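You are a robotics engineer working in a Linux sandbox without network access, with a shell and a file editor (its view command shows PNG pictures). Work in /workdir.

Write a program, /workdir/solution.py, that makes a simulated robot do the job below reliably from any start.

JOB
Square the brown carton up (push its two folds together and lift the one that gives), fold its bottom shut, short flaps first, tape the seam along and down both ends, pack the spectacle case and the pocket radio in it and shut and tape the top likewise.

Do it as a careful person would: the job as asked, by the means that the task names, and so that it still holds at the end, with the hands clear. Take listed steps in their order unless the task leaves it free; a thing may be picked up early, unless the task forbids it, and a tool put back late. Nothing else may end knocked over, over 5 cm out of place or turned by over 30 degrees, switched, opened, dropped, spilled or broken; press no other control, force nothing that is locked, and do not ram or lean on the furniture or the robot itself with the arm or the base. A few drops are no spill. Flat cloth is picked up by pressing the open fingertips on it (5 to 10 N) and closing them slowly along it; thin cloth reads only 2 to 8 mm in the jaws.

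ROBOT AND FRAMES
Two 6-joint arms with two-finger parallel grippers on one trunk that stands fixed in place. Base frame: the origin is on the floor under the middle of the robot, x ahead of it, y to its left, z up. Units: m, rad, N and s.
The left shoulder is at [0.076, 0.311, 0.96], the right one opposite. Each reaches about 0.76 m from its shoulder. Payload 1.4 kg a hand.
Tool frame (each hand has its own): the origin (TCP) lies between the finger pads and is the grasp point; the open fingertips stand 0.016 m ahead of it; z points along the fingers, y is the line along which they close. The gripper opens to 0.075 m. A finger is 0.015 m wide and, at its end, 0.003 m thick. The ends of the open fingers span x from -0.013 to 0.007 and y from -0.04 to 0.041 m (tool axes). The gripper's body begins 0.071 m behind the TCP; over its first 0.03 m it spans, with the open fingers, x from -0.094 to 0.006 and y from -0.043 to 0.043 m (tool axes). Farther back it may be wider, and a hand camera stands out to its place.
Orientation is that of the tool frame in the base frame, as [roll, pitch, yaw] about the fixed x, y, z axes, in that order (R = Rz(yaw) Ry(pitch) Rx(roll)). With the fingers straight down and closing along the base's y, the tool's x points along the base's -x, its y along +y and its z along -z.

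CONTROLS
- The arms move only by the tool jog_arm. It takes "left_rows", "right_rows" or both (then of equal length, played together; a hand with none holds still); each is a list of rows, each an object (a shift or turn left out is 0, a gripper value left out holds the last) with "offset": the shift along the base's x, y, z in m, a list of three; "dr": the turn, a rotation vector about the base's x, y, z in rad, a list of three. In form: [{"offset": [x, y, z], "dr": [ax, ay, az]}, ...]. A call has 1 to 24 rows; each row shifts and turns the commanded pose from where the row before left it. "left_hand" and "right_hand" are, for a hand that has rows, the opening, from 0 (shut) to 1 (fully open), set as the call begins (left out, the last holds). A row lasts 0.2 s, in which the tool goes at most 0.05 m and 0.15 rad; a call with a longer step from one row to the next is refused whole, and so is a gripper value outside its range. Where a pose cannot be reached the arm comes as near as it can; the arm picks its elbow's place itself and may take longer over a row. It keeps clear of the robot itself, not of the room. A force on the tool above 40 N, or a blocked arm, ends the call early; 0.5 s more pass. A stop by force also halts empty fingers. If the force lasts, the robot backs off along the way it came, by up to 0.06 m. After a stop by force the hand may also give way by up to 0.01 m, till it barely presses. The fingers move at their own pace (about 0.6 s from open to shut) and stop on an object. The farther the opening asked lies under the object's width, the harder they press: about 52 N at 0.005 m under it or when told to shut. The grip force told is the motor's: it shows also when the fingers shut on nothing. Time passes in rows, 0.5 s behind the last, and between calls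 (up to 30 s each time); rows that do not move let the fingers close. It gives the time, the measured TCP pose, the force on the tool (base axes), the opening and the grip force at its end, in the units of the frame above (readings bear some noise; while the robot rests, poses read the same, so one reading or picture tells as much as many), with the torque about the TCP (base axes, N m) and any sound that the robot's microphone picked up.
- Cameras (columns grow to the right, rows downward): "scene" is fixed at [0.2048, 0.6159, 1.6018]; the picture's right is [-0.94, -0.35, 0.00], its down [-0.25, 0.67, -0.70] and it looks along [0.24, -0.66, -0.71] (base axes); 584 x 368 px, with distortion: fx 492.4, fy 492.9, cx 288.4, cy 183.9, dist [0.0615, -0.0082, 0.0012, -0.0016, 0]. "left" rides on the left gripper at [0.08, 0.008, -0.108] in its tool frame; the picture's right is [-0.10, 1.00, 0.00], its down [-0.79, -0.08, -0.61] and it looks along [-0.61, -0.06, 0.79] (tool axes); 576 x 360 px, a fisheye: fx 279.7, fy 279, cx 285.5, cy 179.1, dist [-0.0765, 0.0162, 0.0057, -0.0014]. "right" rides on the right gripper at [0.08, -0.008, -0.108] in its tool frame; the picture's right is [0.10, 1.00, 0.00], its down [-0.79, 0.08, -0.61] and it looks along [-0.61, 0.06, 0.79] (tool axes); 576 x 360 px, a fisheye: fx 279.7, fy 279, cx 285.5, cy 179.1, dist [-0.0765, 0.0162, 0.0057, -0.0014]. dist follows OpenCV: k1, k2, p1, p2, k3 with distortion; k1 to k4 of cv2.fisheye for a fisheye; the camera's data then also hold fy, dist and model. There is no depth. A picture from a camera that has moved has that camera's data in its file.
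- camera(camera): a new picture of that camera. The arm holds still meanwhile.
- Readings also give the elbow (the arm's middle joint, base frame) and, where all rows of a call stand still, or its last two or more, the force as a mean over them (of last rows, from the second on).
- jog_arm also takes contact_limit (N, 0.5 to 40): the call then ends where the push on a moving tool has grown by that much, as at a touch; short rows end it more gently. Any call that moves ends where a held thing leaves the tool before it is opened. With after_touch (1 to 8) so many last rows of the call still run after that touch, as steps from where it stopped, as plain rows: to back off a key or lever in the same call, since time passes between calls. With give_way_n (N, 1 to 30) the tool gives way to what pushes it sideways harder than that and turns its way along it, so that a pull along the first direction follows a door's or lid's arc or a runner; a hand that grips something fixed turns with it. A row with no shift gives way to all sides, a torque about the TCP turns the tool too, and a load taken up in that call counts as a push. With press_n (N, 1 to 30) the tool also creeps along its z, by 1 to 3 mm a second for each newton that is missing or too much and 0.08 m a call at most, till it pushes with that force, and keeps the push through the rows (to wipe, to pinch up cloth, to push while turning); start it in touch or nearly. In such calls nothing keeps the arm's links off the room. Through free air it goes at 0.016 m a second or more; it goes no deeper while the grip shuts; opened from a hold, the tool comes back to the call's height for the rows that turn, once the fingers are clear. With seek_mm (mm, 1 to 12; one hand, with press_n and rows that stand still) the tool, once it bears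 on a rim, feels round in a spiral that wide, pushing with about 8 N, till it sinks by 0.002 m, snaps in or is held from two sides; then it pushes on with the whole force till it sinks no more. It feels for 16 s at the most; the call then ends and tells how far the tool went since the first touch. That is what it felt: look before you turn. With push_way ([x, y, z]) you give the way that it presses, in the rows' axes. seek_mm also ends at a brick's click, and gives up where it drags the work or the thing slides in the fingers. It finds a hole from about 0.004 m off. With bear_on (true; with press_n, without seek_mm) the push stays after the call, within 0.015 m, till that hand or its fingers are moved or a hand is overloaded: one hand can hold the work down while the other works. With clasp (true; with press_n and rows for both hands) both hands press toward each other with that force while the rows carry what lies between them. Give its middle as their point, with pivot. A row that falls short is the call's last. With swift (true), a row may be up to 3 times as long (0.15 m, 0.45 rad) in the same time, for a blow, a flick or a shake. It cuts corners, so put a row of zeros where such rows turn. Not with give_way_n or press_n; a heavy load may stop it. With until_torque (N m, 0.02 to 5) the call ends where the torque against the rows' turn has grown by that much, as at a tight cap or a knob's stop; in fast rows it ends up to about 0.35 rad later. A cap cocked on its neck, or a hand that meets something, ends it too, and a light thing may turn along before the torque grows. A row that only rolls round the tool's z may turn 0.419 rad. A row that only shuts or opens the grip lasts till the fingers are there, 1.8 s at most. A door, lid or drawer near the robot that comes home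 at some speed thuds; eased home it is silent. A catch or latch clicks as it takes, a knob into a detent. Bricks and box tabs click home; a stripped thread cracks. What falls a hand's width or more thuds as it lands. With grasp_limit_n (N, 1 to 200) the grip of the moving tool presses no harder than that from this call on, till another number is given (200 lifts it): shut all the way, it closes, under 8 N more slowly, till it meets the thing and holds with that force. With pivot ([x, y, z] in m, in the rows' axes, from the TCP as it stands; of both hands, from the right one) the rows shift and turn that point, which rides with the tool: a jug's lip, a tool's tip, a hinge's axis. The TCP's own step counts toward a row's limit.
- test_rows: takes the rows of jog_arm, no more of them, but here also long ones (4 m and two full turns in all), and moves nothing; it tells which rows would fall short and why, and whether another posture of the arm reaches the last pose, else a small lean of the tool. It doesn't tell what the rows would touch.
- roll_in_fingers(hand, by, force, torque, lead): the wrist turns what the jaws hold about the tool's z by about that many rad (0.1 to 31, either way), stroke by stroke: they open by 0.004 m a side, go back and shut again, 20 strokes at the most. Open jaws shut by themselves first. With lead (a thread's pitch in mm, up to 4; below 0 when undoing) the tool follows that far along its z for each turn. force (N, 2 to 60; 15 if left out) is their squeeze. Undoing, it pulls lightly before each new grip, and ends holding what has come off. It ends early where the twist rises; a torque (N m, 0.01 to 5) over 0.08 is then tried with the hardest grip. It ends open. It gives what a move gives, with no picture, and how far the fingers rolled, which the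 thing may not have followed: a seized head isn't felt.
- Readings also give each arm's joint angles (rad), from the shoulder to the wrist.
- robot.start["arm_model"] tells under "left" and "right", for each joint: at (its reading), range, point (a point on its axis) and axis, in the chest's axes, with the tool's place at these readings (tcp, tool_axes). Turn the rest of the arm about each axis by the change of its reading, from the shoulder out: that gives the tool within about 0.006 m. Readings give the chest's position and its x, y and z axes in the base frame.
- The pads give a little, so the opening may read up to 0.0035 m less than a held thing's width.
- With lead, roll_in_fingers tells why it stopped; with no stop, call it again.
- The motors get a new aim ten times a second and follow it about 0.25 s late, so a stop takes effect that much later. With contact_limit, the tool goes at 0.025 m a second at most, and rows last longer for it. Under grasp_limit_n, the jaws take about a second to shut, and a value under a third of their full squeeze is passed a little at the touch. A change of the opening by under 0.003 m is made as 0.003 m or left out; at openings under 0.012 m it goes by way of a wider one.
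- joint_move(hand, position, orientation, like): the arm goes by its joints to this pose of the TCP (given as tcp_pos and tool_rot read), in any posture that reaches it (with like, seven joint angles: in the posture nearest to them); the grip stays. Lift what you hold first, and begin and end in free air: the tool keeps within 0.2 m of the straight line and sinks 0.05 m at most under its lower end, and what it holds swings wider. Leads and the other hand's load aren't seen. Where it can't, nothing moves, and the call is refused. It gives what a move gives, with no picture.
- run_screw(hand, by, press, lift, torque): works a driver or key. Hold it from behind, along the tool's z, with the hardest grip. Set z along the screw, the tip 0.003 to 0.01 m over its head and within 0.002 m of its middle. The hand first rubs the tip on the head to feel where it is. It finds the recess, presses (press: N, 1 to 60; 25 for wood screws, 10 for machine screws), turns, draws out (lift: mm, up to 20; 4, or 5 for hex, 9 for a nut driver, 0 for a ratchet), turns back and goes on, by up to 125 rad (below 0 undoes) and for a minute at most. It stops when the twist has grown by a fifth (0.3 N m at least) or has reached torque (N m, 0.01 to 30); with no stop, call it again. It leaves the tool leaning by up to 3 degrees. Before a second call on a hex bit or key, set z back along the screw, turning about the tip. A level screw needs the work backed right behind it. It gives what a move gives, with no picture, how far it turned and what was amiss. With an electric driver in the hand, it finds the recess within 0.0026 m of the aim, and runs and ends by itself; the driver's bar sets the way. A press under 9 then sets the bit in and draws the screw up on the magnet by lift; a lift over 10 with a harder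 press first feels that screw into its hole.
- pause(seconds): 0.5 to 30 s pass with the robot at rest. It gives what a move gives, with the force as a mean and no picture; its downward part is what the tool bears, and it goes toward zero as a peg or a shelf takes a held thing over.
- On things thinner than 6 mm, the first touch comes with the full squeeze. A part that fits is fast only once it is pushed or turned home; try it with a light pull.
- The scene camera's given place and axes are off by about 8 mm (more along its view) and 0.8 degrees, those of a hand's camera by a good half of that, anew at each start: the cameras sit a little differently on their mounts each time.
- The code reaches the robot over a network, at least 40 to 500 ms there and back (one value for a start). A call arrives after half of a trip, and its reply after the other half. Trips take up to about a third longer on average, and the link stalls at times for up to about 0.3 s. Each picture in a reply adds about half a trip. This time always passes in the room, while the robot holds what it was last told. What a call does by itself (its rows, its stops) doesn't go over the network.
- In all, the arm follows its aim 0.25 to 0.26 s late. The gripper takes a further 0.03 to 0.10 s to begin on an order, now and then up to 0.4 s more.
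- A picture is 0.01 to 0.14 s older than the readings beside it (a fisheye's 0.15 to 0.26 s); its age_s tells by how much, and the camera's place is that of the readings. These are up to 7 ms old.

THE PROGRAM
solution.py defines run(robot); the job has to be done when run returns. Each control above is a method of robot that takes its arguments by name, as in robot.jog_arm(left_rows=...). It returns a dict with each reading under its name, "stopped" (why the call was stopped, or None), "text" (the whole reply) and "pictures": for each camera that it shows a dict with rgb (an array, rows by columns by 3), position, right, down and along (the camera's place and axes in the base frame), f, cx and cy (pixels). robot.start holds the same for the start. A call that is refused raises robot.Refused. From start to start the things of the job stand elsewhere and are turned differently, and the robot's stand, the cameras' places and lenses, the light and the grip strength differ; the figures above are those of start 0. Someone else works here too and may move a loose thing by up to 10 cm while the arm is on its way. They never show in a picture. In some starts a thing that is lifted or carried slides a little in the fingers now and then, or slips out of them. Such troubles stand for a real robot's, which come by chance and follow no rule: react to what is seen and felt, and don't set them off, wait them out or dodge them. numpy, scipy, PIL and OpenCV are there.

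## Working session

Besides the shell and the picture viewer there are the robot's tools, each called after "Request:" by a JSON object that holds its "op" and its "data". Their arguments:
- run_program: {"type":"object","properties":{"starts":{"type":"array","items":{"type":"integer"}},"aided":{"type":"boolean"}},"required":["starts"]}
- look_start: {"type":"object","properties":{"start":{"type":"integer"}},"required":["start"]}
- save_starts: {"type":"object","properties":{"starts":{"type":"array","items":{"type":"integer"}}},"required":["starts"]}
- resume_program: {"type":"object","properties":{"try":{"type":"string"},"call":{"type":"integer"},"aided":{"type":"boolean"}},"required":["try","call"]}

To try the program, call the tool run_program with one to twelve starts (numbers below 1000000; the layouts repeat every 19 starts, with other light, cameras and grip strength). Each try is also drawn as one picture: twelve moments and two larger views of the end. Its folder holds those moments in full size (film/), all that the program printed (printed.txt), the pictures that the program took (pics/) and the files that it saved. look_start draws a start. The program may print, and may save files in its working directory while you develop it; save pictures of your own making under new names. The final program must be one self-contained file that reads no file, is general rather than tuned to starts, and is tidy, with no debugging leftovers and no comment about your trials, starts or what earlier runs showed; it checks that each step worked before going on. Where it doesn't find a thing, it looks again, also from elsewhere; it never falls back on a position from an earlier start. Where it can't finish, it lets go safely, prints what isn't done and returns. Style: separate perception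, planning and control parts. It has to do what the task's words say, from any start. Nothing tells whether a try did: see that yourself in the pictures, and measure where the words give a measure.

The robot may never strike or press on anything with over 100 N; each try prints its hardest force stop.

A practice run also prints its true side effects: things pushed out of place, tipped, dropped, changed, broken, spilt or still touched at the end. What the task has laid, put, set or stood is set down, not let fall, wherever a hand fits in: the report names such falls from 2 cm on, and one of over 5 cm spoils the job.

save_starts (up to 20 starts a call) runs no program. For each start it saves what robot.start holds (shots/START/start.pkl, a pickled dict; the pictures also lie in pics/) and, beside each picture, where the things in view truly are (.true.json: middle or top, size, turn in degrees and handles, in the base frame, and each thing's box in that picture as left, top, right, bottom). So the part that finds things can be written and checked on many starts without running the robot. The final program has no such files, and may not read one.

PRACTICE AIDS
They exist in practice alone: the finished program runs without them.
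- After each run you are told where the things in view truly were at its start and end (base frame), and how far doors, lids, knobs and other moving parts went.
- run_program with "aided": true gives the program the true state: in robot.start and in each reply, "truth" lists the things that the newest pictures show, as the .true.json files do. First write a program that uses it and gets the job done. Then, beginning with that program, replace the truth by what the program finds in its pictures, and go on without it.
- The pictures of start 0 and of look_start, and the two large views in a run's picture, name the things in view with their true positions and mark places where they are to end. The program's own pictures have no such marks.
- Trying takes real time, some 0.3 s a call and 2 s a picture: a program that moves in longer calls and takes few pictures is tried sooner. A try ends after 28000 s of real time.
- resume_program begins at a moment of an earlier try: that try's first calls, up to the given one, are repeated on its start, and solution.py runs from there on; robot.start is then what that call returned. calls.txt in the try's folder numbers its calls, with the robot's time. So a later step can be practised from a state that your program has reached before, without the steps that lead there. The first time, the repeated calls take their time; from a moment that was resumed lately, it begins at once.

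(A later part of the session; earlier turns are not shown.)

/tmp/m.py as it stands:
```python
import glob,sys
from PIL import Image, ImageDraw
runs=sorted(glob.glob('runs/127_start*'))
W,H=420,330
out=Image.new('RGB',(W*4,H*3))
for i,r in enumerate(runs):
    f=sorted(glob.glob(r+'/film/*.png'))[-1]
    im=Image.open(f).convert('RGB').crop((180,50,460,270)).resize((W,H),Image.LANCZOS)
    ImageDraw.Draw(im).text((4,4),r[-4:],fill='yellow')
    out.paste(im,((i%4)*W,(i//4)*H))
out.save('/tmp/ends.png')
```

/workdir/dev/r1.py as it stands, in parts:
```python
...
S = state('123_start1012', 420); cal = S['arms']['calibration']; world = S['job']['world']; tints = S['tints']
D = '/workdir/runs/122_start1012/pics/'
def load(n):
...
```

Request:
{"op": "run_program", "data": {"starts": [1023,1024,1025,1027,1028,1029,1030,1031,1032,1033,1034,1035]}}

```text
start 1023: the program ran to its end; ended at 1279 s after 778 calls; force stops 0; side effects: none; picture: runs/127_start1023/film.png
truly, at the start (base frame, m): brown carton middle [0.479, -0.096, 0.737], turned -99.0 degrees; spectacle case middle [0.522, 0.183, 0.757], turned 2.0 degrees; brown carton inside top [0.44, -0.09, 0.813], turned -99.0 degrees; pocket radio middle [0.604, 0.184, 0.77], turned 88.0 degrees; brown carton back bottom flap middle [0.374, -0.232, 0.746], turned to 0.0 degrees (shut 90.0, open 0.0); brown carton right bottom flap middle [0.372, -0.267, 0.739], turned to -0.0 degrees (shut 90.0, open 0.0); brown carton front bottom flap middle [0.397, -0.084, 0.737], turned to 0.0 degrees (shut 90.0, open 0.0); brown carton back wall middle [0.457, -0.244, 0.746], turned to 178.0 degrees (shut 90.0, open 0.0); brown carton left bottom flap middle [0.406, -0.049, 0.743], turned to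 0.0 degrees (shut 90.0, open 0.0); brown carton left wall middle [0.485, -0.062, 0.743], turned to 2.0 degrees (shut 90.0, open 0.0); brown carton back top flap middle [0.54, -0.257, 0.746], turned to 0.0 degrees (shut 90.0, open 0.0); brown carton front top flap middle [0.562, -0.109, 0.737], turned to 0.0 degrees (shut 90.0, open 0.0); brown carton left top flap middle [0.564, -0.074, 0.743], turned to 0.0 degrees (shut 90.0, open 0.0); red tape gun middle [0.503, -0.55, 0.764], turned 22.0 degrees
truly, at the end (base frame, m): brown carton middle [0.54, -0.022, 0.782], turned -37.0 degrees; brown carton back top flap middle [0.47, -0.114, 0.828], turned to 90.3 degrees (shut 90.0, open 0.0); brown carton back wall middle [0.447, -0.144, 0.782], turned to 89.7 degrees (shut 90.0, open 0.0); brown carton left top flap middle [0.434, -0.039, 0.82], turned to 96.3 degrees (shut 90.0, open 0.0); brown carton left wall middle [0.404, -0.016, 0.782], turned to 90.3 degrees (shut 90.0, open 0.0); brown carton front top flap middle [0.517, -0.052, 0.828], turned to 90.3 degrees (shut 90.0, open 0.0); brown carton right top flap middle [0.553, -0.127, 0.824], turned to 90.0 degrees (shut 90.0, open 0.0); brown carton front bottom flap middle [0.517, -0.052, 0.737], turned to 90.0 degrees (shut 90.0, open 0.0); red tape gun middle [0.509, -0.553, 0.764], turned 22.0 degrees
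truly, parts that move: brown carton back bottom flap turns from 90 (shut) to 0 (open) degrees: 0 at the start, -8.1 to 90.3 on the way, 90 at the end; brown carton right bottom flap turns from 90 (shut) to 0 (open) degrees: -0 at the start, -0 to 161.9 on the way, 89.7 at the end; brown carton front bottom flap turns from 90 (shut) to 0 (open) degrees: 0 at the start, -2 to 90.4 on the way, 90 at the end; brown carton back wall turns from 90 (shut) to 0 (open) degrees: 178 at the start, 45 to 178 on the way, 89.7 at the end; brown carton left bottom flap turns from 90 (shut) to 0 (open) degrees: 0 at the start, 0 to 156.9 on the way, 89.7 at the end; brown carton left wall turns from 90 (shut) to 0 (open) degrees: 2 at the start, 2 to 135 on the way, 90.3 at the end; brown carton back top flap turns from 90 (shut) to 0 (open) degrees: 0 at the start, -0.5 to 90.3 on the way, 90.3 at the end; brown carton front top flap turns from 90 (shut) to 0 (open) degrees: 0 at the start, -8.8 to 90.3 on the way, 90.3 at the end
Trouble: stopped in row 4 (right hand): the held thing left the tool; the commanded pose is now the measured one.
Trouble: stopped in row 5 (right hand): the held thing left the tool; the commanded pose is now the measured one.
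The carton is packed and taped.

start 1024: the program ran to its end; ended at 1369 s after 778 calls; force stops 0; side effects: none; picture: runs/127_start1024/film.png
truly, at the start (base frame, m): brown carton middle [0.473, -0.094, 0.737], turned -69.0 degrees; spectacle case middle [0.558, 0.113, 0.757], turned 104.0 degrees; brown carton inside top [0.436, -0.108, 0.813], turned -69.0 degrees; pocket radio middle [0.54, 0.193, 0.77], turned -169.0 degrees; brown carton front bottom flap middle [0.395, -0.124, 0.737], turned to 0.0 degrees (shut 90.0, open 0.0); brown carton left bottom flap middle [0.386, -0.09, 0.743], turned to 0.0 degrees (shut 90.0, open 0.0); brown carton back bottom flap middle [0.449, -0.264, 0.746], turned to 0.0 degrees (shut 90.0, open 0.0); brown carton left wall middle [0.46, -0.061, 0.743], turned to 2.0 degrees (shut 90.0, open 0.0); brown carton back wall middle [0.527, -0.234, 0.746], turned to 178.0 degrees (shut 90.0, open 0.0); brown carton front top flap middle [0.551, -0.064, 0.737], turned to 0.0 degrees (shut 90.0, open 0.0); brown carton left top flap middle [0.535, -0.032, 0.743], turned to 0.0 degrees (shut 90.0, open 0.0); brown carton back top flap middle [0.605, -0.203, 0.746], turned to 0.0 degrees (shut 90.0, open 0.0); red tape gun middle [0.511, -0.548, 0.764], turned 6.0 degrees
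truly, at the end (base frame, m): brown carton middle [0.581, -0.052, 0.782], turned -58.0 degrees; brown carton back top flap middle [0.483, -0.112, 0.828], turned to 90.2 degrees (shut 90.0, open 0.0); brown carton back wall middle [0.45, -0.132, 0.782], turned to 89.7 degrees (shut 90.0, open 0.0); brown carton right top flap middle [0.555, -0.155, 0.824], turned to 90.0 degrees (shut 90.0, open 0.0); brown carton left top flap middle [0.476, -0.029, 0.818], turned to 98.8 degrees (shut 90.0, open 0.0); brown carton front top flap middle [0.549, -0.072, 0.828], turned to 90.3 degrees (shut 90.0, open 0.0); brown carton left wall middle [0.457, 0.003, 0.782], turned to 90.3 degrees (shut 90.0, open 0.0); brown carton left bottom flap middle [0.477, -0.03, 0.74], turned to 89.7 degrees (shut 90.0, open 0.0); red tape gun middle [0.514, -0.55, 0.764], turned 6.0 degrees
truly, parts that move: brown carton front bottom flap turns from 90 (shut) to 0 (open) degrees: 0 at the start, -2.3 to 90.5 on the way, 90 at the end; brown carton left bottom flap turns from 90 (shut) to 0 (open) degrees: 0 at the start, 0 to 159.8 on the way, 89.7 at the end; brown carton back bottom flap turns from 90 (shut) to 0 (open) degrees: 0 at the start, -9 to 90.5 on the way, 90 at the end; brown carton left wall turns from 90 (shut) to 0 (open) degrees: 2 at the start, 2 to 135 on the way, 90.3 at the end; brown carton back wall turns from 90 (shut) to 0 (open) degrees: 178 at the start, 45 to 178 on the way, 89.7 at the end; brown carton front top flap turns from 90 (shut) to 0 (open) degrees: 0 at the start, -9 to 90.3 on the way, 90.3 at the end; brown carton left top flap turns from 90 (shut) to 0 (open) degrees: 0 at the start, 0 to 163.3 on the way, 98.8 at the end; brown carton back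 top flap turns from 90 (shut) to 0 (open) degrees: 0 at the start, -0.8 to 90.3 on the way, 90.2 at the end
The carton is packed and taped.

start 1025: the program ran to its end; ended at 1128 s after 720 calls; force stops 0; side effects: none; picture: runs/127_start1025/film.png
truly, at the start (base frame, m): brown carton middle [0.462, -0.156, 0.737], turned -77.0 degrees; spectacle case middle [0.451, 0.243, 0.757], turned -69.0 degrees; brown carton inside top [0.424, -0.165, 0.813], turned -77.0 degrees; pocket radio middle [0.477, 0.166, 0.77], turned 17.0 degrees; brown carton left bottom flap middle [0.377, -0.14, 0.743], turned to 0.0 degrees (shut 90.0, open 0.0); brown carton front bottom flap middle [0.381, -0.175, 0.737], turned to 0.0 degrees (shut 90.0, open 0.0); brown carton left wall middle [0.455, -0.122, 0.743], turned to 2.0 degrees (shut 90.0, open 0.0); brown carton back bottom flap middle [0.413, -0.321, 0.746], turned to 0.0 degrees (shut 90.0, open 0.0); brown carton left top flap middle [0.533, -0.105, 0.743], turned to 0.0 degrees (shut 90.0, open 0.0); brown carton front top flap middle [0.544, -0.138, 0.737], turned to 0.0 degrees (shut 90.0, open 0.0); brown carton back wall middle [0.495, -0.303, 0.746], turned to 178.0 degrees (shut 90.0, open 0.0); brown carton back top flap middle [0.577, -0.284, 0.746], turned to 0.0 degrees (shut 90.0, open 0.0); lost property tray middle [0.464, 0.205, 0.742], turned -71.0 degrees
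truly, at the end (base frame, m): brown carton middle [0.551, -0.026, 0.782], turned -35.0 degrees; brown carton left top flap middle [0.445, -0.045, 0.818], turned to 99.0 degrees (shut 90.0, open 0.0); brown carton back top flap middle [0.483, -0.119, 0.828], turned to 90.3 degrees (shut 90.0, open 0.0); brown carton left wall middle [0.414, -0.023, 0.782], turned to 90.5 degrees (shut 90.0, open 0.0); brown carton back wall middle [0.46, -0.15, 0.782], turned to 89.5 degrees (shut 90.0, open 0.0); brown carton front top flap middle [0.529, -0.057, 0.828], turned to 90.1 degrees (shut 90.0, open 0.0); lost property tray middle [0.465, 0.206, 0.742], turned -72.0 degrees
truly, parts that move: brown carton left bottom flap turns from 90 (shut) to 0 (open) degrees: 0 at the start, 0 to 157.6 on the way, 89.7 at the end; brown carton front bottom flap turns from 90 (shut) to 0 (open) degrees: 0 at the start, -1.4 to 90.4 on the way, 90 at the end; brown carton left wall turns from 90 (shut) to 0 (open) degrees: 2 at the start, 2 to 135 on the way, 90.5 at the end; brown carton back bottom flap turns from 90 (shut) to 0 (open) degrees: 0 at the start, -8.7 to 90.4 on the way, 90 at the end; brown carton left top flap turns from 90 (shut) to 0 (open) degrees: 0 at the start, 0 to 163.7 on the way, 99 at the end; brown carton front top flap turns from 90 (shut) to 0 (open) degrees: 0 at the start, -8 to 90.1 on the way, 90.1 at the end; brown carton back wall turns from 90 (shut) to 0 (open) degrees: 178 at the start, 45 to 178 on the way, 89.5 at the end; brown carton back top flap turns from 90 (shut) to 0 (open) degrees: 0 at the start, -0.9 to 90.3 on the way, 90.3 at the end
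The carton is packed and taped.

start 1027: the program ran to its end; ended at 1289 s after 755 calls; force stops 0; side effects: none; picture: runs/127_start1027/film.png
truly, at the start (base frame, m): brown carton middle [0.514, -0.186, 0.737], turned -93.0 degrees; spectacle case middle [0.569, 0.103, 0.757], turned -68.0 degrees; brown carton inside top [0.475, -0.184, 0.813], turned -93.0 degrees; pocket radio middle [0.597, 0.026, 0.77], turned 18.0 degrees; brown carton front bottom flap middle [0.431, -0.181, 0.737], turned to 0.0 degrees (shut 90.0, open 0.0); brown carton left bottom flap middle [0.436, -0.146, 0.743], turned to 0.0 degrees (shut 90.0, open 0.0); brown carton back bottom flap middle [0.423, -0.331, 0.746], turned to 0.0 degrees (shut 90.0, open 0.0); brown carton left wall middle [0.516, -0.151, 0.743], turned to 2.0 degrees (shut 90.0, open 0.0); brown carton back wall middle [0.506, -0.335, 0.746], turned to 178.0 degrees (shut 90.0, open 0.0); brown carton left top flap middle [0.596, -0.155, 0.743], turned to 0.0 degrees (shut 90.0, open 0.0); brown carton front top flap middle [0.598, -0.19, 0.737], turned to 0.0 degrees (shut 90.0, open 0.0); brown carton back top flap middle [0.59, -0.34, 0.746], turned to 0.0 degrees (shut 90.0, open 0.0); lost property tray middle [0.583, 0.065, 0.742], turned -70.0 degrees
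truly, at the end (base frame, m): brown carton middle [0.508, -0.07, 0.782], turned -60.0 degrees; brown carton back top flap middle [0.407, -0.127, 0.828], turned to 90.2 degrees (shut 90.0, open 0.0); brown carton back wall middle [0.374, -0.146, 0.782], turned to 89.7 degrees (shut 90.0, open 0.0); brown carton right top flap middle [0.478, -0.172, 0.824], turned to 90.0 degrees (shut 90.0, open 0.0); brown carton left top flap middle [0.403, -0.044, 0.819], turned to 98.3 degrees (shut 90.0, open 0.0); brown carton front top flap middle [0.474, -0.089, 0.828], turned to 90.3 degrees (shut 90.0, open 0.0); brown carton right wall middle [0.497, -0.205, 0.782], turned to 90.3 degrees (shut 90.0, open 0.0); brown carton left wall middle [0.385, -0.012, 0.782], turned to 90.3 degrees (shut 90.0, open 0.0); brown carton left bottom flap middle [0.404, -0.045, 0.74], turned to 89.7 degrees (shut 90.0, open 0.0); lost property tray middle [0.591, 0.069, 0.742], turned -68.0 degrees
truly, parts that move: brown carton front bottom flap turns from 90 (shut) to 0 (open) degrees: 0 at the start, -0.4 to 90.5 on the way, 90 at the end; brown carton left bottom flap turns from 90 (shut) to 0 (open) degrees: 0 at the start, 0 to 158.5 on the way, 89.7 at the end; brown carton back bottom flap turns from 90 (shut) to 0 (open) degrees: 0 at the start, -9.4 to 90.4 on the way, 90 at the end; brown carton left wall turns from 90 (shut) to 0 (open) degrees: 2 at the start, 2 to 135 on the way, 90.3 at the end; brown carton back wall turns from 90 (shut) to 0 (open) degrees: 178 at the start, 45 to 178 on the way, 89.7 at the end; brown carton left top flap turns from 90 (shut) to 0 (open) degrees: 0 at the start, 0 to 162.4 on the way, 98.3 at the end; brown carton front top flap turns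 from 90 (shut) to 0 (open) degrees: 0 at the start, -9.3 to 90.3 on the way, 90.3 at the end; brown carton back top flap turns from 90 (shut) to 0 (open) degrees: 0 at the start, -1.1 to 90.3 on the way, 90.2 at the end
The carton is packed and taped.

start 1028: the program ran to its end; ended at 1188 s after 770 calls; force stops 0; side effects: none; picture: runs/127_start1028/film.png
truly, at the start (base frame, m): brown carton middle [0.555, -0.169, 0.737], turned -109.0 degrees; spectacle case middle [0.527, 0.088, 0.757], turned 18.0 degrees; brown carton inside top [0.518, -0.157, 0.813], turned -109.0 degrees; pocket radio middle [0.605, 0.111, 0.77], turned 104.0 degrees; brown carton back bottom flap middle [0.428, -0.284, 0.746], turned to 0.0 degrees (shut 90.0, open 0.0); brown carton right bottom flap middle [0.42, -0.319, 0.739], turned to -0.0 degrees (shut 90.0, open 0.0); brown carton front bottom flap middle [0.476, -0.142, 0.737], turned to 0.0 degrees (shut 90.0, open 0.0); brown carton left bottom flap middle [0.491, -0.11, 0.743], turned to 0.0 degrees (shut 90.0, open 0.0); brown carton back wall middle [0.507, -0.311, 0.746], turned to 178.0 degrees (shut 90.0, open 0.0); brown carton right wall middle [0.496, -0.345, 0.739], turned to 2.0 degrees (shut 90.0, open 0.0); brown carton left wall middle [0.567, -0.136, 0.743], turned to 2.0 degrees (shut 90.0, open 0.0); brown carton back top flap middle [0.586, -0.338, 0.746], turned to 0.0 degrees (shut 90.0, open 0.0); brown carton right top flap middle [0.571, -0.37, 0.739], turned to -0.0 degrees (shut 90.0, open 0.0); brown carton front top flap middle [0.635, -0.196, 0.737], turned to 0.0 degrees (shut 90.0, open 0.0); brown carton left top flap middle [0.642, -0.162, 0.743], turned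 to 0.0 degrees (shut 90.0, open 0.0); lost property tray middle [0.565, 0.099, 0.742], turned 16.0 degrees
truly, at the end (base frame, m): brown carton back top flap middle [0.43, -0.123, 0.828], turned to 90.2 degrees (shut 90.0, open 0.0); brown carton back wall middle [0.399, -0.145, 0.782], turned to 89.7 degrees (shut 90.0, open 0.0); brown carton right top flap middle [0.505, -0.16, 0.824], turned to 89.9 degrees (shut 90.0, open 0.0); brown carton left top flap middle [0.418, -0.041, 0.823], turned to 91.4 degrees (shut 90.0, open 0.0); brown carton front top flap middle [0.493, -0.079, 0.828], turned to 90.1 degrees (shut 90.0, open 0.0); brown carton right wall middle [0.527, -0.192, 0.782], turned to 90.3 degrees (shut 90.0, open 0.0); brown carton left wall middle [0.396, -0.01, 0.782], turned to 90.3 degrees (shut 90.0, open 0.0); lost property tray middle [0.574, 0.098, 0.742], turned 18.0 degrees
truly, parts that move: brown carton back bottom flap turns from 90 (shut) to 0 (open) degrees: 0 at the start, -7.8 to 90.5 on the way, 90 at the end; brown carton right bottom flap turns from 90 (shut) to 0 (open) degrees: -0 at the start, -0.1 to 160 on the way, 89.7 at the end; brown carton front bottom flap turns from 90 (shut) to 0 (open) degrees: 0 at the start, -2.9 to 90.5 on the way, 90 at the end; brown carton left bottom flap turns from 90 (shut) to 0 (open) degrees: 0 at the start, 0 to 159 on the way, 89.7 at the end; brown carton back wall turns from 90 (shut) to 0 (open) degrees: 178 at the start, 45 to 178 on the way, 89.7 at the end; brown carton right wall turns from 90 (shut) to 0 (open) degrees: 2 at the start, 2 to 135 on the way, 90.3 at the end; brown carton left wall turns from 90 (shut) to 0 (open) degrees: 2 at the start, 2 to 135 on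 the way, 90.3 at the end; brown carton back top flap turns from 90 (shut) to 0 (open) degrees: 0 at the start, -1.5 to 90.3 on the way, 90.2 at the end
The carton is packed and taped.

start 1029: the program ran to its end; ended at 1353 s after 775 calls; force stops 0; side effects: none; picture: runs/127_start1029/film.png
truly, at the start (base frame, m): brown carton middle [0.481, -0.267, 0.737], turned -79.0 degrees; spectacle case middle [0.421, 0.017, 0.757], turned -173.0 degrees; brown carton inside top [0.442, -0.275, 0.813], turned -79.0 degrees; pocket radio middle [0.339, 0.009, 0.77], turned -87.0 degrees; brown carton left bottom flap middle [0.395, -0.248, 0.743], turned to 0.0 degrees (shut 90.0, open 0.0); brown carton front bottom flap middle [0.399, -0.284, 0.737], turned to 0.0 degrees (shut 90.0, open 0.0); brown carton left wall middle [0.474, -0.233, 0.743], turned to 2.0 degrees (shut 90.0, open 0.0); brown carton back bottom flap middle [0.428, -0.43, 0.746], turned to 0.0 degrees (shut 90.0, open 0.0); brown carton right bottom flap middle [0.439, -0.464, 0.739], turned to -0.0 degrees (shut 90.0, open 0.0); brown carton back wall middle [0.51, -0.414, 0.746], turned to 178.0 degrees (shut 90.0, open 0.0); brown carton left top flap middle [0.552, -0.217, 0.743], turned to 0.0 degrees (shut 90.0, open 0.0); brown carton front top flap middle [0.563, -0.25, 0.737], turned to 0.0 degrees (shut 90.0, open 0.0); brown carton back top flap middle [0.593, -0.397, 0.746], turned to 0.0 degrees (shut 90.0, open 0.0); lost property tray middle [0.381, 0.013, 0.742], turned -175.0 degrees; carton leaflet middle [0.714, -0.231, 0.868], turned -84.0 degrees
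truly, at the end (base frame, m): brown carton middle [0.572, -0.19, 0.782], turned -70.0 degrees; brown carton back top flap middle [0.463, -0.228, 0.828], turned to 90.2 degrees (shut 90.0, open 0.0); brown carton back wall middle [0.427, -0.241, 0.782], turned to 89.2 degrees (shut 90.0, open 0.0); brown carton right top flap middle [0.525, -0.285, 0.824], turned to 89.9 degrees (shut 90.0, open 0.0); brown carton left top flap middle [0.473, -0.147, 0.818], turned to 98.8 degrees (shut 90.0, open 0.0); brown carton front top flap middle [0.536, -0.204, 0.828], turned to 90.3 degrees (shut 90.0, open 0.0); brown carton back bottom flap middle [0.463, -0.228, 0.737], turned to 90.0 degrees (shut 90.0, open 0.0); brown carton left wall middle [0.461, -0.111, 0.782], turned to 90.8 degrees (shut 90.0, open 0.0); brown carton right wall middle [0.538, -0.321, 0.782], turned to 90.8 degrees (shut 90.0, open 0.0); brown carton left bottom flap middle [0.473, -0.147, 0.74], turned to 89.7 degrees (shut 90.0, open 0.0); lost property tray middle [0.396, 0.018, 0.742], turned -174.0 degrees; carton leaflet middle [0.716, -0.231, 0.868], turned -85.0 degrees
truly, parts that move: brown carton left bottom flap turns from 90 (shut) to 0 (open) degrees: 0 at the start, 0 to 160.4 on the way, 89.7 at the end; brown carton front bottom flap turns from 90 (shut) to 0 (open) degrees: 0 at the start, -0.9 to 90.5 on the way, 90 at the end; brown carton left wall turns from 90 (shut) to 0 (open) degrees: 2 at the start, 2 to 135 on the way, 90.8 at the end; brown carton back bottom flap turns from 90 (shut) to 0 (open) degrees: 0 at the start, -9.7 to 90.5 on the way, 90 at the end; brown carton right bottom flap turns from 90 (shut) to 0 (open) degrees: -0 at the start, -0 to 160.6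 on the way, 89.7 at the end; brown carton back wall turns from 90 (shut) to 0 (open) degrees: 178 at the start, 45 to 178 on the way, 89.2 at the end; brown carton left top flap turns from 90 (shut) to 0 (open) degrees: 0 at the start, 0 to 163.3 on the way, 98.8 at the end; brown carton front top flap turns from 90 (shut) to 0 (open) degrees: 0 at the start, -7.7 to 90.3 on the way, 90.3 at the end
The carton is packed and taped.

start 1030: the program ran to its end; ended at 1314 s after 767 calls; force stops 0; side effects: none; picture: runs/127_start1030/film.png
truly, at the start (base frame, m): brown carton middle [0.548, -0.174, 0.737], turned -100.0 degrees; spectacle case middle [0.584, 0.072, 0.757], turned 96.0 degrees; brown carton inside top [0.509, -0.167, 0.813], turned -100.0 degrees; pocket radio middle [0.579, 0.154, 0.77], turned -178.0 degrees; brown carton right bottom flap middle [0.436, -0.342, 0.739], turned to -0.0 degrees (shut 90.0, open 0.0); brown carton back bottom flap middle [0.439, -0.307, 0.746], turned to 0.0 degrees (shut 90.0, open 0.0); red tape gun middle [0.574, -0.558, 0.764], turned 29.0 degrees; brown carton back wall middle [0.521, -0.322, 0.746], turned to 178.0 degrees (shut 90.0, open 0.0); brown carton back top flap middle [0.604, -0.337, 0.746], turned to 0.0 degrees (shut 90.0, open 0.0)
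truly, at the end (base frame, m): brown carton middle [0.579, -0.096, 0.782], turned -70.0 degrees; red tape gun middle [0.579, -0.557, 0.764], turned 29.0 degrees; brown carton right wall middle [0.546, -0.227, 0.782], turned to 90.3 degrees (shut 90.0, open 0.0); brown carton right top flap middle [0.533, -0.191, 0.824], turned to 90.0 degrees (shut 90.0, open 0.0)
truly, parts that move: brown carton right bottom flap turns from 90 (shut) to 0 (open) degrees: -0 at the start, -0.1 to 156.3 on the way, 89.7 at the end; brown carton back bottom flap turns from 90 (shut) to 0 (open) degrees: 0 at the start, -8.8 to 90.4 on the way, 90 at the end; brown carton back wall turns from 90 (shut) to 0 (open) degrees: 178 at the start, 45 to 178 on the way, 89.7 at the end; brown carton back top flap turns from 90 (shut) to 0 (open) degrees: 0 at the start, -0.9 to 90.3 on the way, 90.2 at the end; brown carton left bottom flap turns from 90 (shut) to 0 (open) degrees: 0 at the start, 0 to 158.7 on the way, 89.7 at the end; brown carton front bottom flap turns from 90 (shut) to 0 (open) degrees: 0 at the start, -1.8 to 90.5 on the way, 90 at the end; brown carton left wall turns from 90 (shut) to 0 (open) degrees: 2 at the start, 2 to 135 on the way, 90.3 at the end; brown carton left top flap turns from 90 (shut) to 0 (open) degrees: 0 at the start, 0 to 162.4 on the way, 98.4 at the end
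The carton is packed and taped.

start 1031: the program ran to its end; ended at 1187 s after 697 calls; force stops 0; side effects: none; picture: runs/127_start1031/film.png
truly, at the start (base frame, m): brown carton middle [0.502, 0.021, 0.737], turned -77.0 degrees; spectacle case middle [0.554, 0.228, 0.757], turned 80.0 degrees; brown carton inside top [0.464, 0.012, 0.813], turned -77.0 degrees; pocket radio middle [0.571, 0.308, 0.77], turned 166.0 degrees; brown carton back bottom flap middle [0.454, -0.144, 0.746], turned to 0.0 degrees (shut 90.0, open 0.0); brown carton front bottom flap middle [0.42, 0.002, 0.737], turned to 0.0 degrees (shut 90.0, open 0.0); brown carton left bottom flap middle [0.416, 0.037, 0.743], turned to 0.0 degrees (shut 90.0, open 0.0); brown carton right bottom flap middle [0.466, -0.178, 0.739], turned to -0.0 degrees (shut 90.0, open 0.0); brown carton back wall middle [0.536, -0.126, 0.746], turned to 178.0 degrees (shut 90.0, open 0.0); brown carton left wall middle [0.494, 0.055, 0.743], turned to 2.0 degrees (shut 90.0, open 0.0); brown carton right wall middle [0.544, -0.16, 0.739], turned to 2.0 degrees (shut 90.0, open 0.0); brown carton back top flap middle [0.617, -0.107, 0.746], turned to 0.0 degrees (shut 90.0, open 0.0); brown carton front top flap middle [0.584, 0.039, 0.737], turned to 0.0 degrees (shut 90.0, open 0.0); brown carton left top flap middle [0.572, 0.073, 0.743], turned to 0.0 degrees (shut 90.0, open 0.0); brown carton right top flap middle [0.621, -0.142, 0.739], turned to -0.0 degrees (shut 90.0, open 0.0)
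truly, at the end (base frame, m): brown carton middle [0.543, -0.025, 0.782], turned -36.0 degrees; brown carton left top flap middle [0.437, -0.043, 0.819], turned to 97.5 degrees (shut 90.0, open 0.0); brown carton left wall middle [0.407, -0.021, 0.782], turned to 90.6 degrees (shut 90.0, open 0.0); brown carton back top flap middle [0.474, -0.117, 0.828], turned to 90.3 degrees (shut 90.0, open 0.0); brown carton back wall middle [0.452, -0.148, 0.782], turned to 89.4 degrees (shut 90.0, open 0.0); brown carton front top flap middle [0.521, -0.056, 0.828], turned to 90.2 degrees (shut 90.0, open 0.0); brown carton right top flap middle [0.557, -0.13, 0.824], turned to 90.0 degrees (shut 90.0, open 0.0); brown carton right wall middle [0.588, -0.153, 0.782], turned to 90.6 degrees (shut 90.0, open 0.0)
truly, parts that move: brown carton back bottom flap turns from 90 (shut) to 0 (open) degrees: 0 at the start, -7.7 to 90.2 on the way, 90 at the end; brown carton front bottom flap turns from 90 (shut) to 0 (open) degrees: 0 at the start, -2.2 to 90.4 on the way, 90 at the end; brown carton left bottom flap turns from 90 (shut) to 0 (open) degrees: 0 at the start, 0 to 156.7 on the way, 89.7 at the end; brown carton right bottom flap turns from 90 (shut) to 0 (open) degrees: -0 at the start, -0 to 162.2 on the way, 89.7 at the end; brown carton back wall turns from 90 (shut) to 0 (open) degrees: 178 at the start, 45 to 178 on the way, 89.4 at the end; brown carton left wall turns from 90 (shut) to 0 (open) degrees: 2 at the start, 2 to 135 on the way, 90.6 at the end; brown carton right wall turns from 90 (shut) to 0 (open) degrees: 2 at the start, 2 to 135 on the way, 90.6 at the end; brown carton back top flap turns from 90 (shut) to 0 (open) degrees: 0 at the start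, -0.8 to 90.3 on the way, 90.3 at the end
The carton is packed and taped.

start 1032: the program ran to its end; ended at 1187 s after 690 calls; force stops 0; side effects: none; picture: runs/127_start1032/film.png
truly, at the start (base frame, m): brown carton middle [0.465, -0.201, 0.737], turned -82.0 degrees; spectacle case middle [0.49, 0.11, 0.757], turned 99.0 degrees; brown carton inside top [0.425, -0.206, 0.813], turned -82.0 degrees; pocket radio middle [0.48, 0.191, 0.77], turned -175.0 degrees; brown carton back bottom flap middle [0.401, -0.361, 0.746], turned to 0.0 degrees (shut 90.0, open 0.0); brown carton back wall middle [0.484, -0.35, 0.746], turned to 178.0 degrees (shut 90.0, open 0.0); lost property tray middle [0.485, 0.15, 0.742], turned 97.0 degrees; red tape gun middle [0.5, -0.648, 0.764], turned 5.0 degrees; brown carton front bottom flap middle [0.382, -0.212, 0.737], turned to 0.0 degrees (shut 90.0, open 0.0); brown carton left bottom flap middle [0.381, -0.177, 0.743], turned to 0.0 degrees (shut 90.0, open 0.0)
truly, at the end (base frame, m): brown carton middle [0.542, -0.021, 0.782], turned -37.0 degrees; lost property tray middle [0.486, 0.149, 0.742], turned 97.0 degrees; red tape gun middle [0.501, -0.646, 0.764], turned 6.0 degrees
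truly, parts that move: brown carton back bottom flap turns from 90 (shut) to 0 (open) degrees: 0 at the start, -9.3 to 90.4 on the way, 90 at the end; brown carton back wall turns from 90 (shut) to 0 (open) degrees: 178 at the start, 45 to 178 on the way, 89.7 at the end; brown carton front bottom flap turns from 90 (shut) to 0 (open) degrees: 0 at the start, -1.7 to 90.5 on the way, 90 at the end; brown carton left bottom flap turns from 90 (shut) to 0 (open) degrees: 0 at the start, 0 to 161.1 on the way, 89.7 at the end; brown carton left wall turns from 90 (shut) to 0 (open) degrees: 2 at the start, 2 to 135 on the way, 90.3 at the end; brown carton left top flap turns from 90 (shut) to 0 (open) degrees: 0 at the start, 0 to 165.3 on the way, 99.9 at the end; brown carton back top flap turns from 90 (shut) to 0 (open) degrees: 0 at the start, -2.3 to 90.3 on the way, 90.3 at the end; brown carton front top flap turns from 90 (shut) to 0 (open) degrees: 0 at the start, -7.4 to 90.3 on the way, 90.3 at the end
The carton is packed and taped.

start 1033: the program ran to its end; ended at 1541 s after 770 calls; force stops 0; side effects: none; picture: runs/127_start1033/film.png
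truly, at the start (base frame, m): brown carton middle [0.471, -0.179, 0.737], turned -89.0 degrees; spectacle case middle [0.583, 0.137, 0.757], turned -141.0 degrees; brown carton inside top [0.431, -0.18, 0.813], turned -89.0 degrees; pocket radio middle [0.518, 0.088, 0.77], turned -55.0 degrees; brown carton left bottom flap middle [0.39, -0.145, 0.743], turned to 0.0 degrees (shut 90.0, open 0.0); brown carton front bottom flap middle [0.387, -0.18, 0.737], turned to 0.0 degrees (shut 90.0, open 0.0); brown carton back bottom flap middle [0.39, -0.33, 0.746], turned to 0.0 degrees (shut 90.0, open 0.0); brown carton left wall middle [0.47, -0.144, 0.743], turned to 2.0 degrees (shut 90.0, open 0.0); brown carton back wall middle [0.474, -0.329, 0.746], turned to 178.0 degrees (shut 90.0, open 0.0); brown carton left top flap middle [0.55, -0.142, 0.743], turned to 0.0 degrees (shut 90.0, open 0.0); brown carton front top flap middle [0.555, -0.177, 0.737], turned to 0.0 degrees (shut 90.0, open 0.0); brown carton back top flap middle [0.557, -0.327, 0.746], turned to 0.0 degrees (shut 90.0, open 0.0)
truly, at the end (base frame, m): brown carton middle [0.563, -0.047, 0.782], turned -45.0 degrees; brown carton back top flap middle [0.48, -0.127, 0.828], turned to 90.2 degrees (shut 90.0, open 0.0); brown carton back wall middle [0.453, -0.154, 0.782], turned to 89.6 degrees (shut 90.0, open 0.0); brown carton left top flap middle [0.456, -0.048, 0.818], turned to 98.9 degrees (shut 90.0, open 0.0); brown carton left wall middle [0.43, -0.021, 0.782], turned to 90.4 degrees (shut 90.0, open 0.0); brown carton front top flap middle [0.536, -0.074, 0.828], turned to 90.3 degrees (shut 90.0, open 0.0); brown carton left bottom flap middle [0.456, -0.048, 0.74], turned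 to 89.7 degrees (shut 90.0, open 0.0)
truly, parts that move: brown carton left bottom flap turns from 90 (shut) to 0 (open) degrees: 0 at the start, 0 to 161 on the way, 89.7 at the end; brown carton front bottom flap turns from 90 (shut) to 0 (open) degrees: 0 at the start, -1.6 to 90.5 on the way, 90 at the end; brown carton back bottom flap turns from 90 (shut) to 0 (open) degrees: 0 at the start, -8 to 90.5 on the way, 90 at the end; brown carton left wall turns from 90 (shut) to 0 (open) degrees: 2 at the start, 2 to 135 on the way, 90.4 at the end; brown carton back wall turns from 90 (shut) to 0 (open) degrees: 178 at the start, 45 to 178 on the way, 89.6 at the end; brown carton left top flap turns from 90 (shut) to 0 (open) degrees: 0 at the start, 0 to 164 on the way, 98.9 at the end; brown carton front top flap turns from 90 (shut) to 0 (open) degrees: 0 at the start, -6.6 to 90.3 on the way, 90.3 at the end; brown carton back top flap turns from 90 (shut) to 0 (open) degrees: 0 at the start, -1.3 to 90.3 on the way, 90.2 at the end
The carton is packed and taped.

start 1034: the program ran to its end; ended at 1208 s after 790 calls; force stops 0; side effects: none; picture: runs/127_start1034/film.png
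truly, at the start (base frame, m): brown carton middle [0.479, 0.015, 0.737], turned -93.0 degrees; spectacle case middle [0.58, 0.296, 0.757], turned -105.0 degrees; brown carton inside top [0.44, 0.017, 0.813], turned -93.0 degrees; pocket radio middle [0.556, 0.218, 0.77], turned -19.0 degrees; red tape gun middle [0.519, -0.489, 0.764], turned -15.0 degrees; brown carton right bottom flap middle [0.391, -0.166, 0.739], turned to -0.0 degrees (shut 90.0, open 0.0); brown carton back bottom flap middle [0.389, -0.131, 0.746], turned to 0.0 degrees (shut 90.0, open 0.0); brown carton right wall middle [0.471, -0.17, 0.739], turned to 2.0 degrees (shut 90.0, open 0.0); brown carton back wall middle [0.473, -0.135, 0.746], turned to 178.0 degrees (shut 90.0, open 0.0); brown carton back top flap middle [0.556, -0.138, 0.746], turned to 0.0 degrees (shut 90.0, open 0.0)
truly, at the end (base frame, m): brown carton middle [0.546, -0.022, 0.782], turned -34.0 degrees; red tape gun middle [0.521, -0.489, 0.764], turned -15.0 degrees; brown carton back wall middle [0.459, -0.149, 0.782], turned to 89.7 degrees (shut 90.0, open 0.0); brown carton back top flap middle [0.48, -0.117, 0.828], turned to 90.3 degrees (shut 90.0, open 0.0); brown carton left top flap middle [0.441, -0.044, 0.818], turned to 99.1 degrees (shut 90.0, open 0.0)
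truly, parts that move: brown carton right bottom flap turns from 90 (shut) to 0 (open) degrees: -0 at the start, -0.1 to 158.2 on the way, 89.7 at the end; brown carton back bottom flap turns from 90 (shut) to 0 (open) degrees: 0 at the start, -9.3 to 90.2 on the way, 90 at the end; brown carton right wall turns from 90 (shut) to 0 (open) degrees: 2 at the start, 2 to 135 on the way, 90.3 at the end; brown carton back wall turns from 90 (shut) to 0 (open) degrees: 178 at the start, 45 to 178 on the way, 89.7 at the end; brown carton back top flap turns from 90 (shut) to 0 (open) degrees: 0 at the start, -1.5 to 90.3 on the way, 90.3 at the end; brown carton left bottom flap turns from 90 (shut) to 0 (open) degrees: 0 at the start, 0 to 160.2 on the way, 89.7 at the end; brown carton front bottom flap turns from 90 (shut) to 0 (open) degrees: 0 at the start, -2.7 to 90.5 on the way, 90 at the end; brown carton left wall turns from 90 (shut) to 0 (open) degrees: 2 at the start, 2 to 135 on the way, 90.3 at the end
Trouble: stopped in row 3 (left hand): the arm was blocked; the commanded pose is now the measured one.
Trouble: stopped in row 3 (left hand): the arm was blocked; the commanded pose is now the measured one.
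Trouble: stopped in row 3 (left hand): the arm was blocked; the commanded pose is now the measured one.
The carton is packed and taped.

start 1035: the program ran to its end; ended at 1106 s after 673 calls; force stops 0; side effects: none; picture: runs/127_start1035/film.png
truly, at the start (base frame, m): brown carton middle [0.42, -0.101, 0.737], turned -86.0 degrees; spectacle case middle [0.501, 0.217, 0.757], turned 129.0 degrees; brown carton inside top [0.381, -0.104, 0.813], turned -86.0 degrees; pocket radio middle [0.452, 0.283, 0.77], turned -145.0 degrees; brown carton left bottom flap middle [0.338, -0.072, 0.743], turned to 0.0 degrees (shut 90.0, open 0.0); brown carton front bottom flap middle [0.336, -0.107, 0.737], turned to 0.0 degrees (shut 90.0, open 0.0); brown carton back bottom flap middle [0.347, -0.257, 0.746], turned to 0.0 degrees (shut 90.0, open 0.0); brown carton left wall middle [0.418, -0.066, 0.743], turned to 2.0 degrees (shut 90.0, open 0.0); brown carton back wall middle [0.43, -0.251, 0.746], turned to 178.0 degrees (shut 90.0, open 0.0); brown carton right bottom flap middle [0.353, -0.291, 0.739], turned to -0.0 degrees (shut 90.0, open 0.0); brown carton right wall middle [0.433, -0.286, 0.739], turned to 2.0 degrees (shut 90.0, open 0.0); brown carton left top flap middle [0.497, -0.061, 0.743], turned to 0.0 degrees (shut 90.0, open 0.0); brown carton front top flap middle [0.504, -0.096, 0.737], turned to 0.0 degrees (shut 90.0, open 0.0); brown carton back top flap middle [0.514, -0.245, 0.746], turned to 0.0 degrees (shut 90.0, open 0.0); brown carton right top flap middle [0.512, -0.28, 0.739], turned to -0.0 degrees (shut 90.0, open 0.0); lost property tray middle [0.477, 0.249, 0.742], turned 127.0 degrees
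truly, at the end (base frame, m): brown carton middle [0.517, -0.051, 0.782], turned -43.0 degrees; brown carton back top flap middle [0.438, -0.135, 0.828], turned to 90.3 degrees (shut 90.0, open 0.0); brown carton left top flap middle [0.41, -0.057, 0.818], turned to 98.7 degrees (shut 90.0, open 0.0); brown carton back wall middle [0.412, -0.163, 0.782], turned to 89.5 degrees (shut 90.0, open 0.0); brown carton left wall middle [0.382, -0.031, 0.782], turned to 90.5 degrees (shut 90.0, open 0.0); brown carton front top flap middle [0.491, -0.079, 0.828], turned to 90.3 degrees (shut 90.0, open 0.0); brown carton right top flap middle [0.519, -0.156, 0.824], turned to 90.0 degrees (shut 90.0, open 0.0); brown carton right wall middle [0.547, -0.183, 0.782], turned to 90.5 degrees (shut 90.0, open 0.0); lost property tray middle [0.477, 0.249, 0.742], turned 127.0 degrees; carton leaflet middle [0.723, -0.155, 0.868], turned -104.0 degrees
truly, parts that move: brown carton left bottom flap turns from 90 (shut) to 0 (open) degrees: 0 at the start, 0 to 160 on the way, 89.7 at the end; brown carton front bottom flap turns from 90 (shut) to 0 (open) degrees: 0 at the start, -1.4 to 90.5 on the way, 90 at the end; brown carton back bottom flap turns from 90 (shut) to 0 (open) degrees: 0 at the start, -8.3 to 90.3 on the way, 90 at the end; brown carton left wall turns from 90 (shut) to 0 (open) degrees: 2 at the start, 2 to 135 on the way, 90.5 at the end; brown carton back wall turns from 90 (shut) to 0 (open) degrees: 178 at the start, 45 to 178 on the way, 89.5 at the end; brown carton right bottom flap turns from 90 (shut) to 0 (open) degrees: -0 at the start, -0 to 159 on the way, 89.7 at the end; brown carton right wall turns from 90 (shut) to 0 (open) degrees: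 2 at the start, 2 to 135 on the way, 90.5 at the end; brown carton left top flap turns from 90 (shut) to 0 (open) degrees: 0 at the start, 0 to 163.3 on the way, 98.7 at the end
The carton is packed and taped.
```

```bash
cd /workdir; cmp solution.py dev/final_3.py && echo same; sed -i "s/runs\/122_start/runs\/127_start/" /tmp/m.py 2>/dev/null; cat > dev/ends.py <<'E'
import glob,sys
from PIL import Image, ImageDraw
runs=sorted(glob.glob('/workdir/runs/%s_start*' % sys.argv[1]))
W,H=420,330
out=Image.new('RGB',(W*4,H*3))
for i,r in enumerate(runs):
    f=sorted(glob.glob(r+'/film/*.png'))[-1]
    im=Image.open(f).convert('RGB').crop((150,60,480,320)).resize((W,H),Image.LANCZOS)
    ImageDraw.Draw(im).text((4,4),r[-4:],fill='yellow')
    out.paste(im,((i%4)*W,(i//4)*H))
out.save('/tmp/ends.png')
E
python dev/ends.py 127; head -3 runs/127_start1034/calls.txt; grep -v "jog_arm$\|camera$\|pause$" runs/127_start1034/calls.txt | head -30; echo; grep -v "jog_arm$\|camera$\|pause$" runs/127_start1023/calls.txt | head
```

```text
same
1 3.6 s jog_arm
2 5.2 s jog_arm
3 6.3 s pause
369 572.8 s joint_move
370 573.6 s joint_move
392 597.9 s joint_move
393 598.8 s joint_move
432 645.9 s joint_move
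433 646.6 s joint_move

326 546.7 s joint_move
327 547.6 s joint_move
724 1209.4 s joint_move
725 1210.3 s joint_move
```

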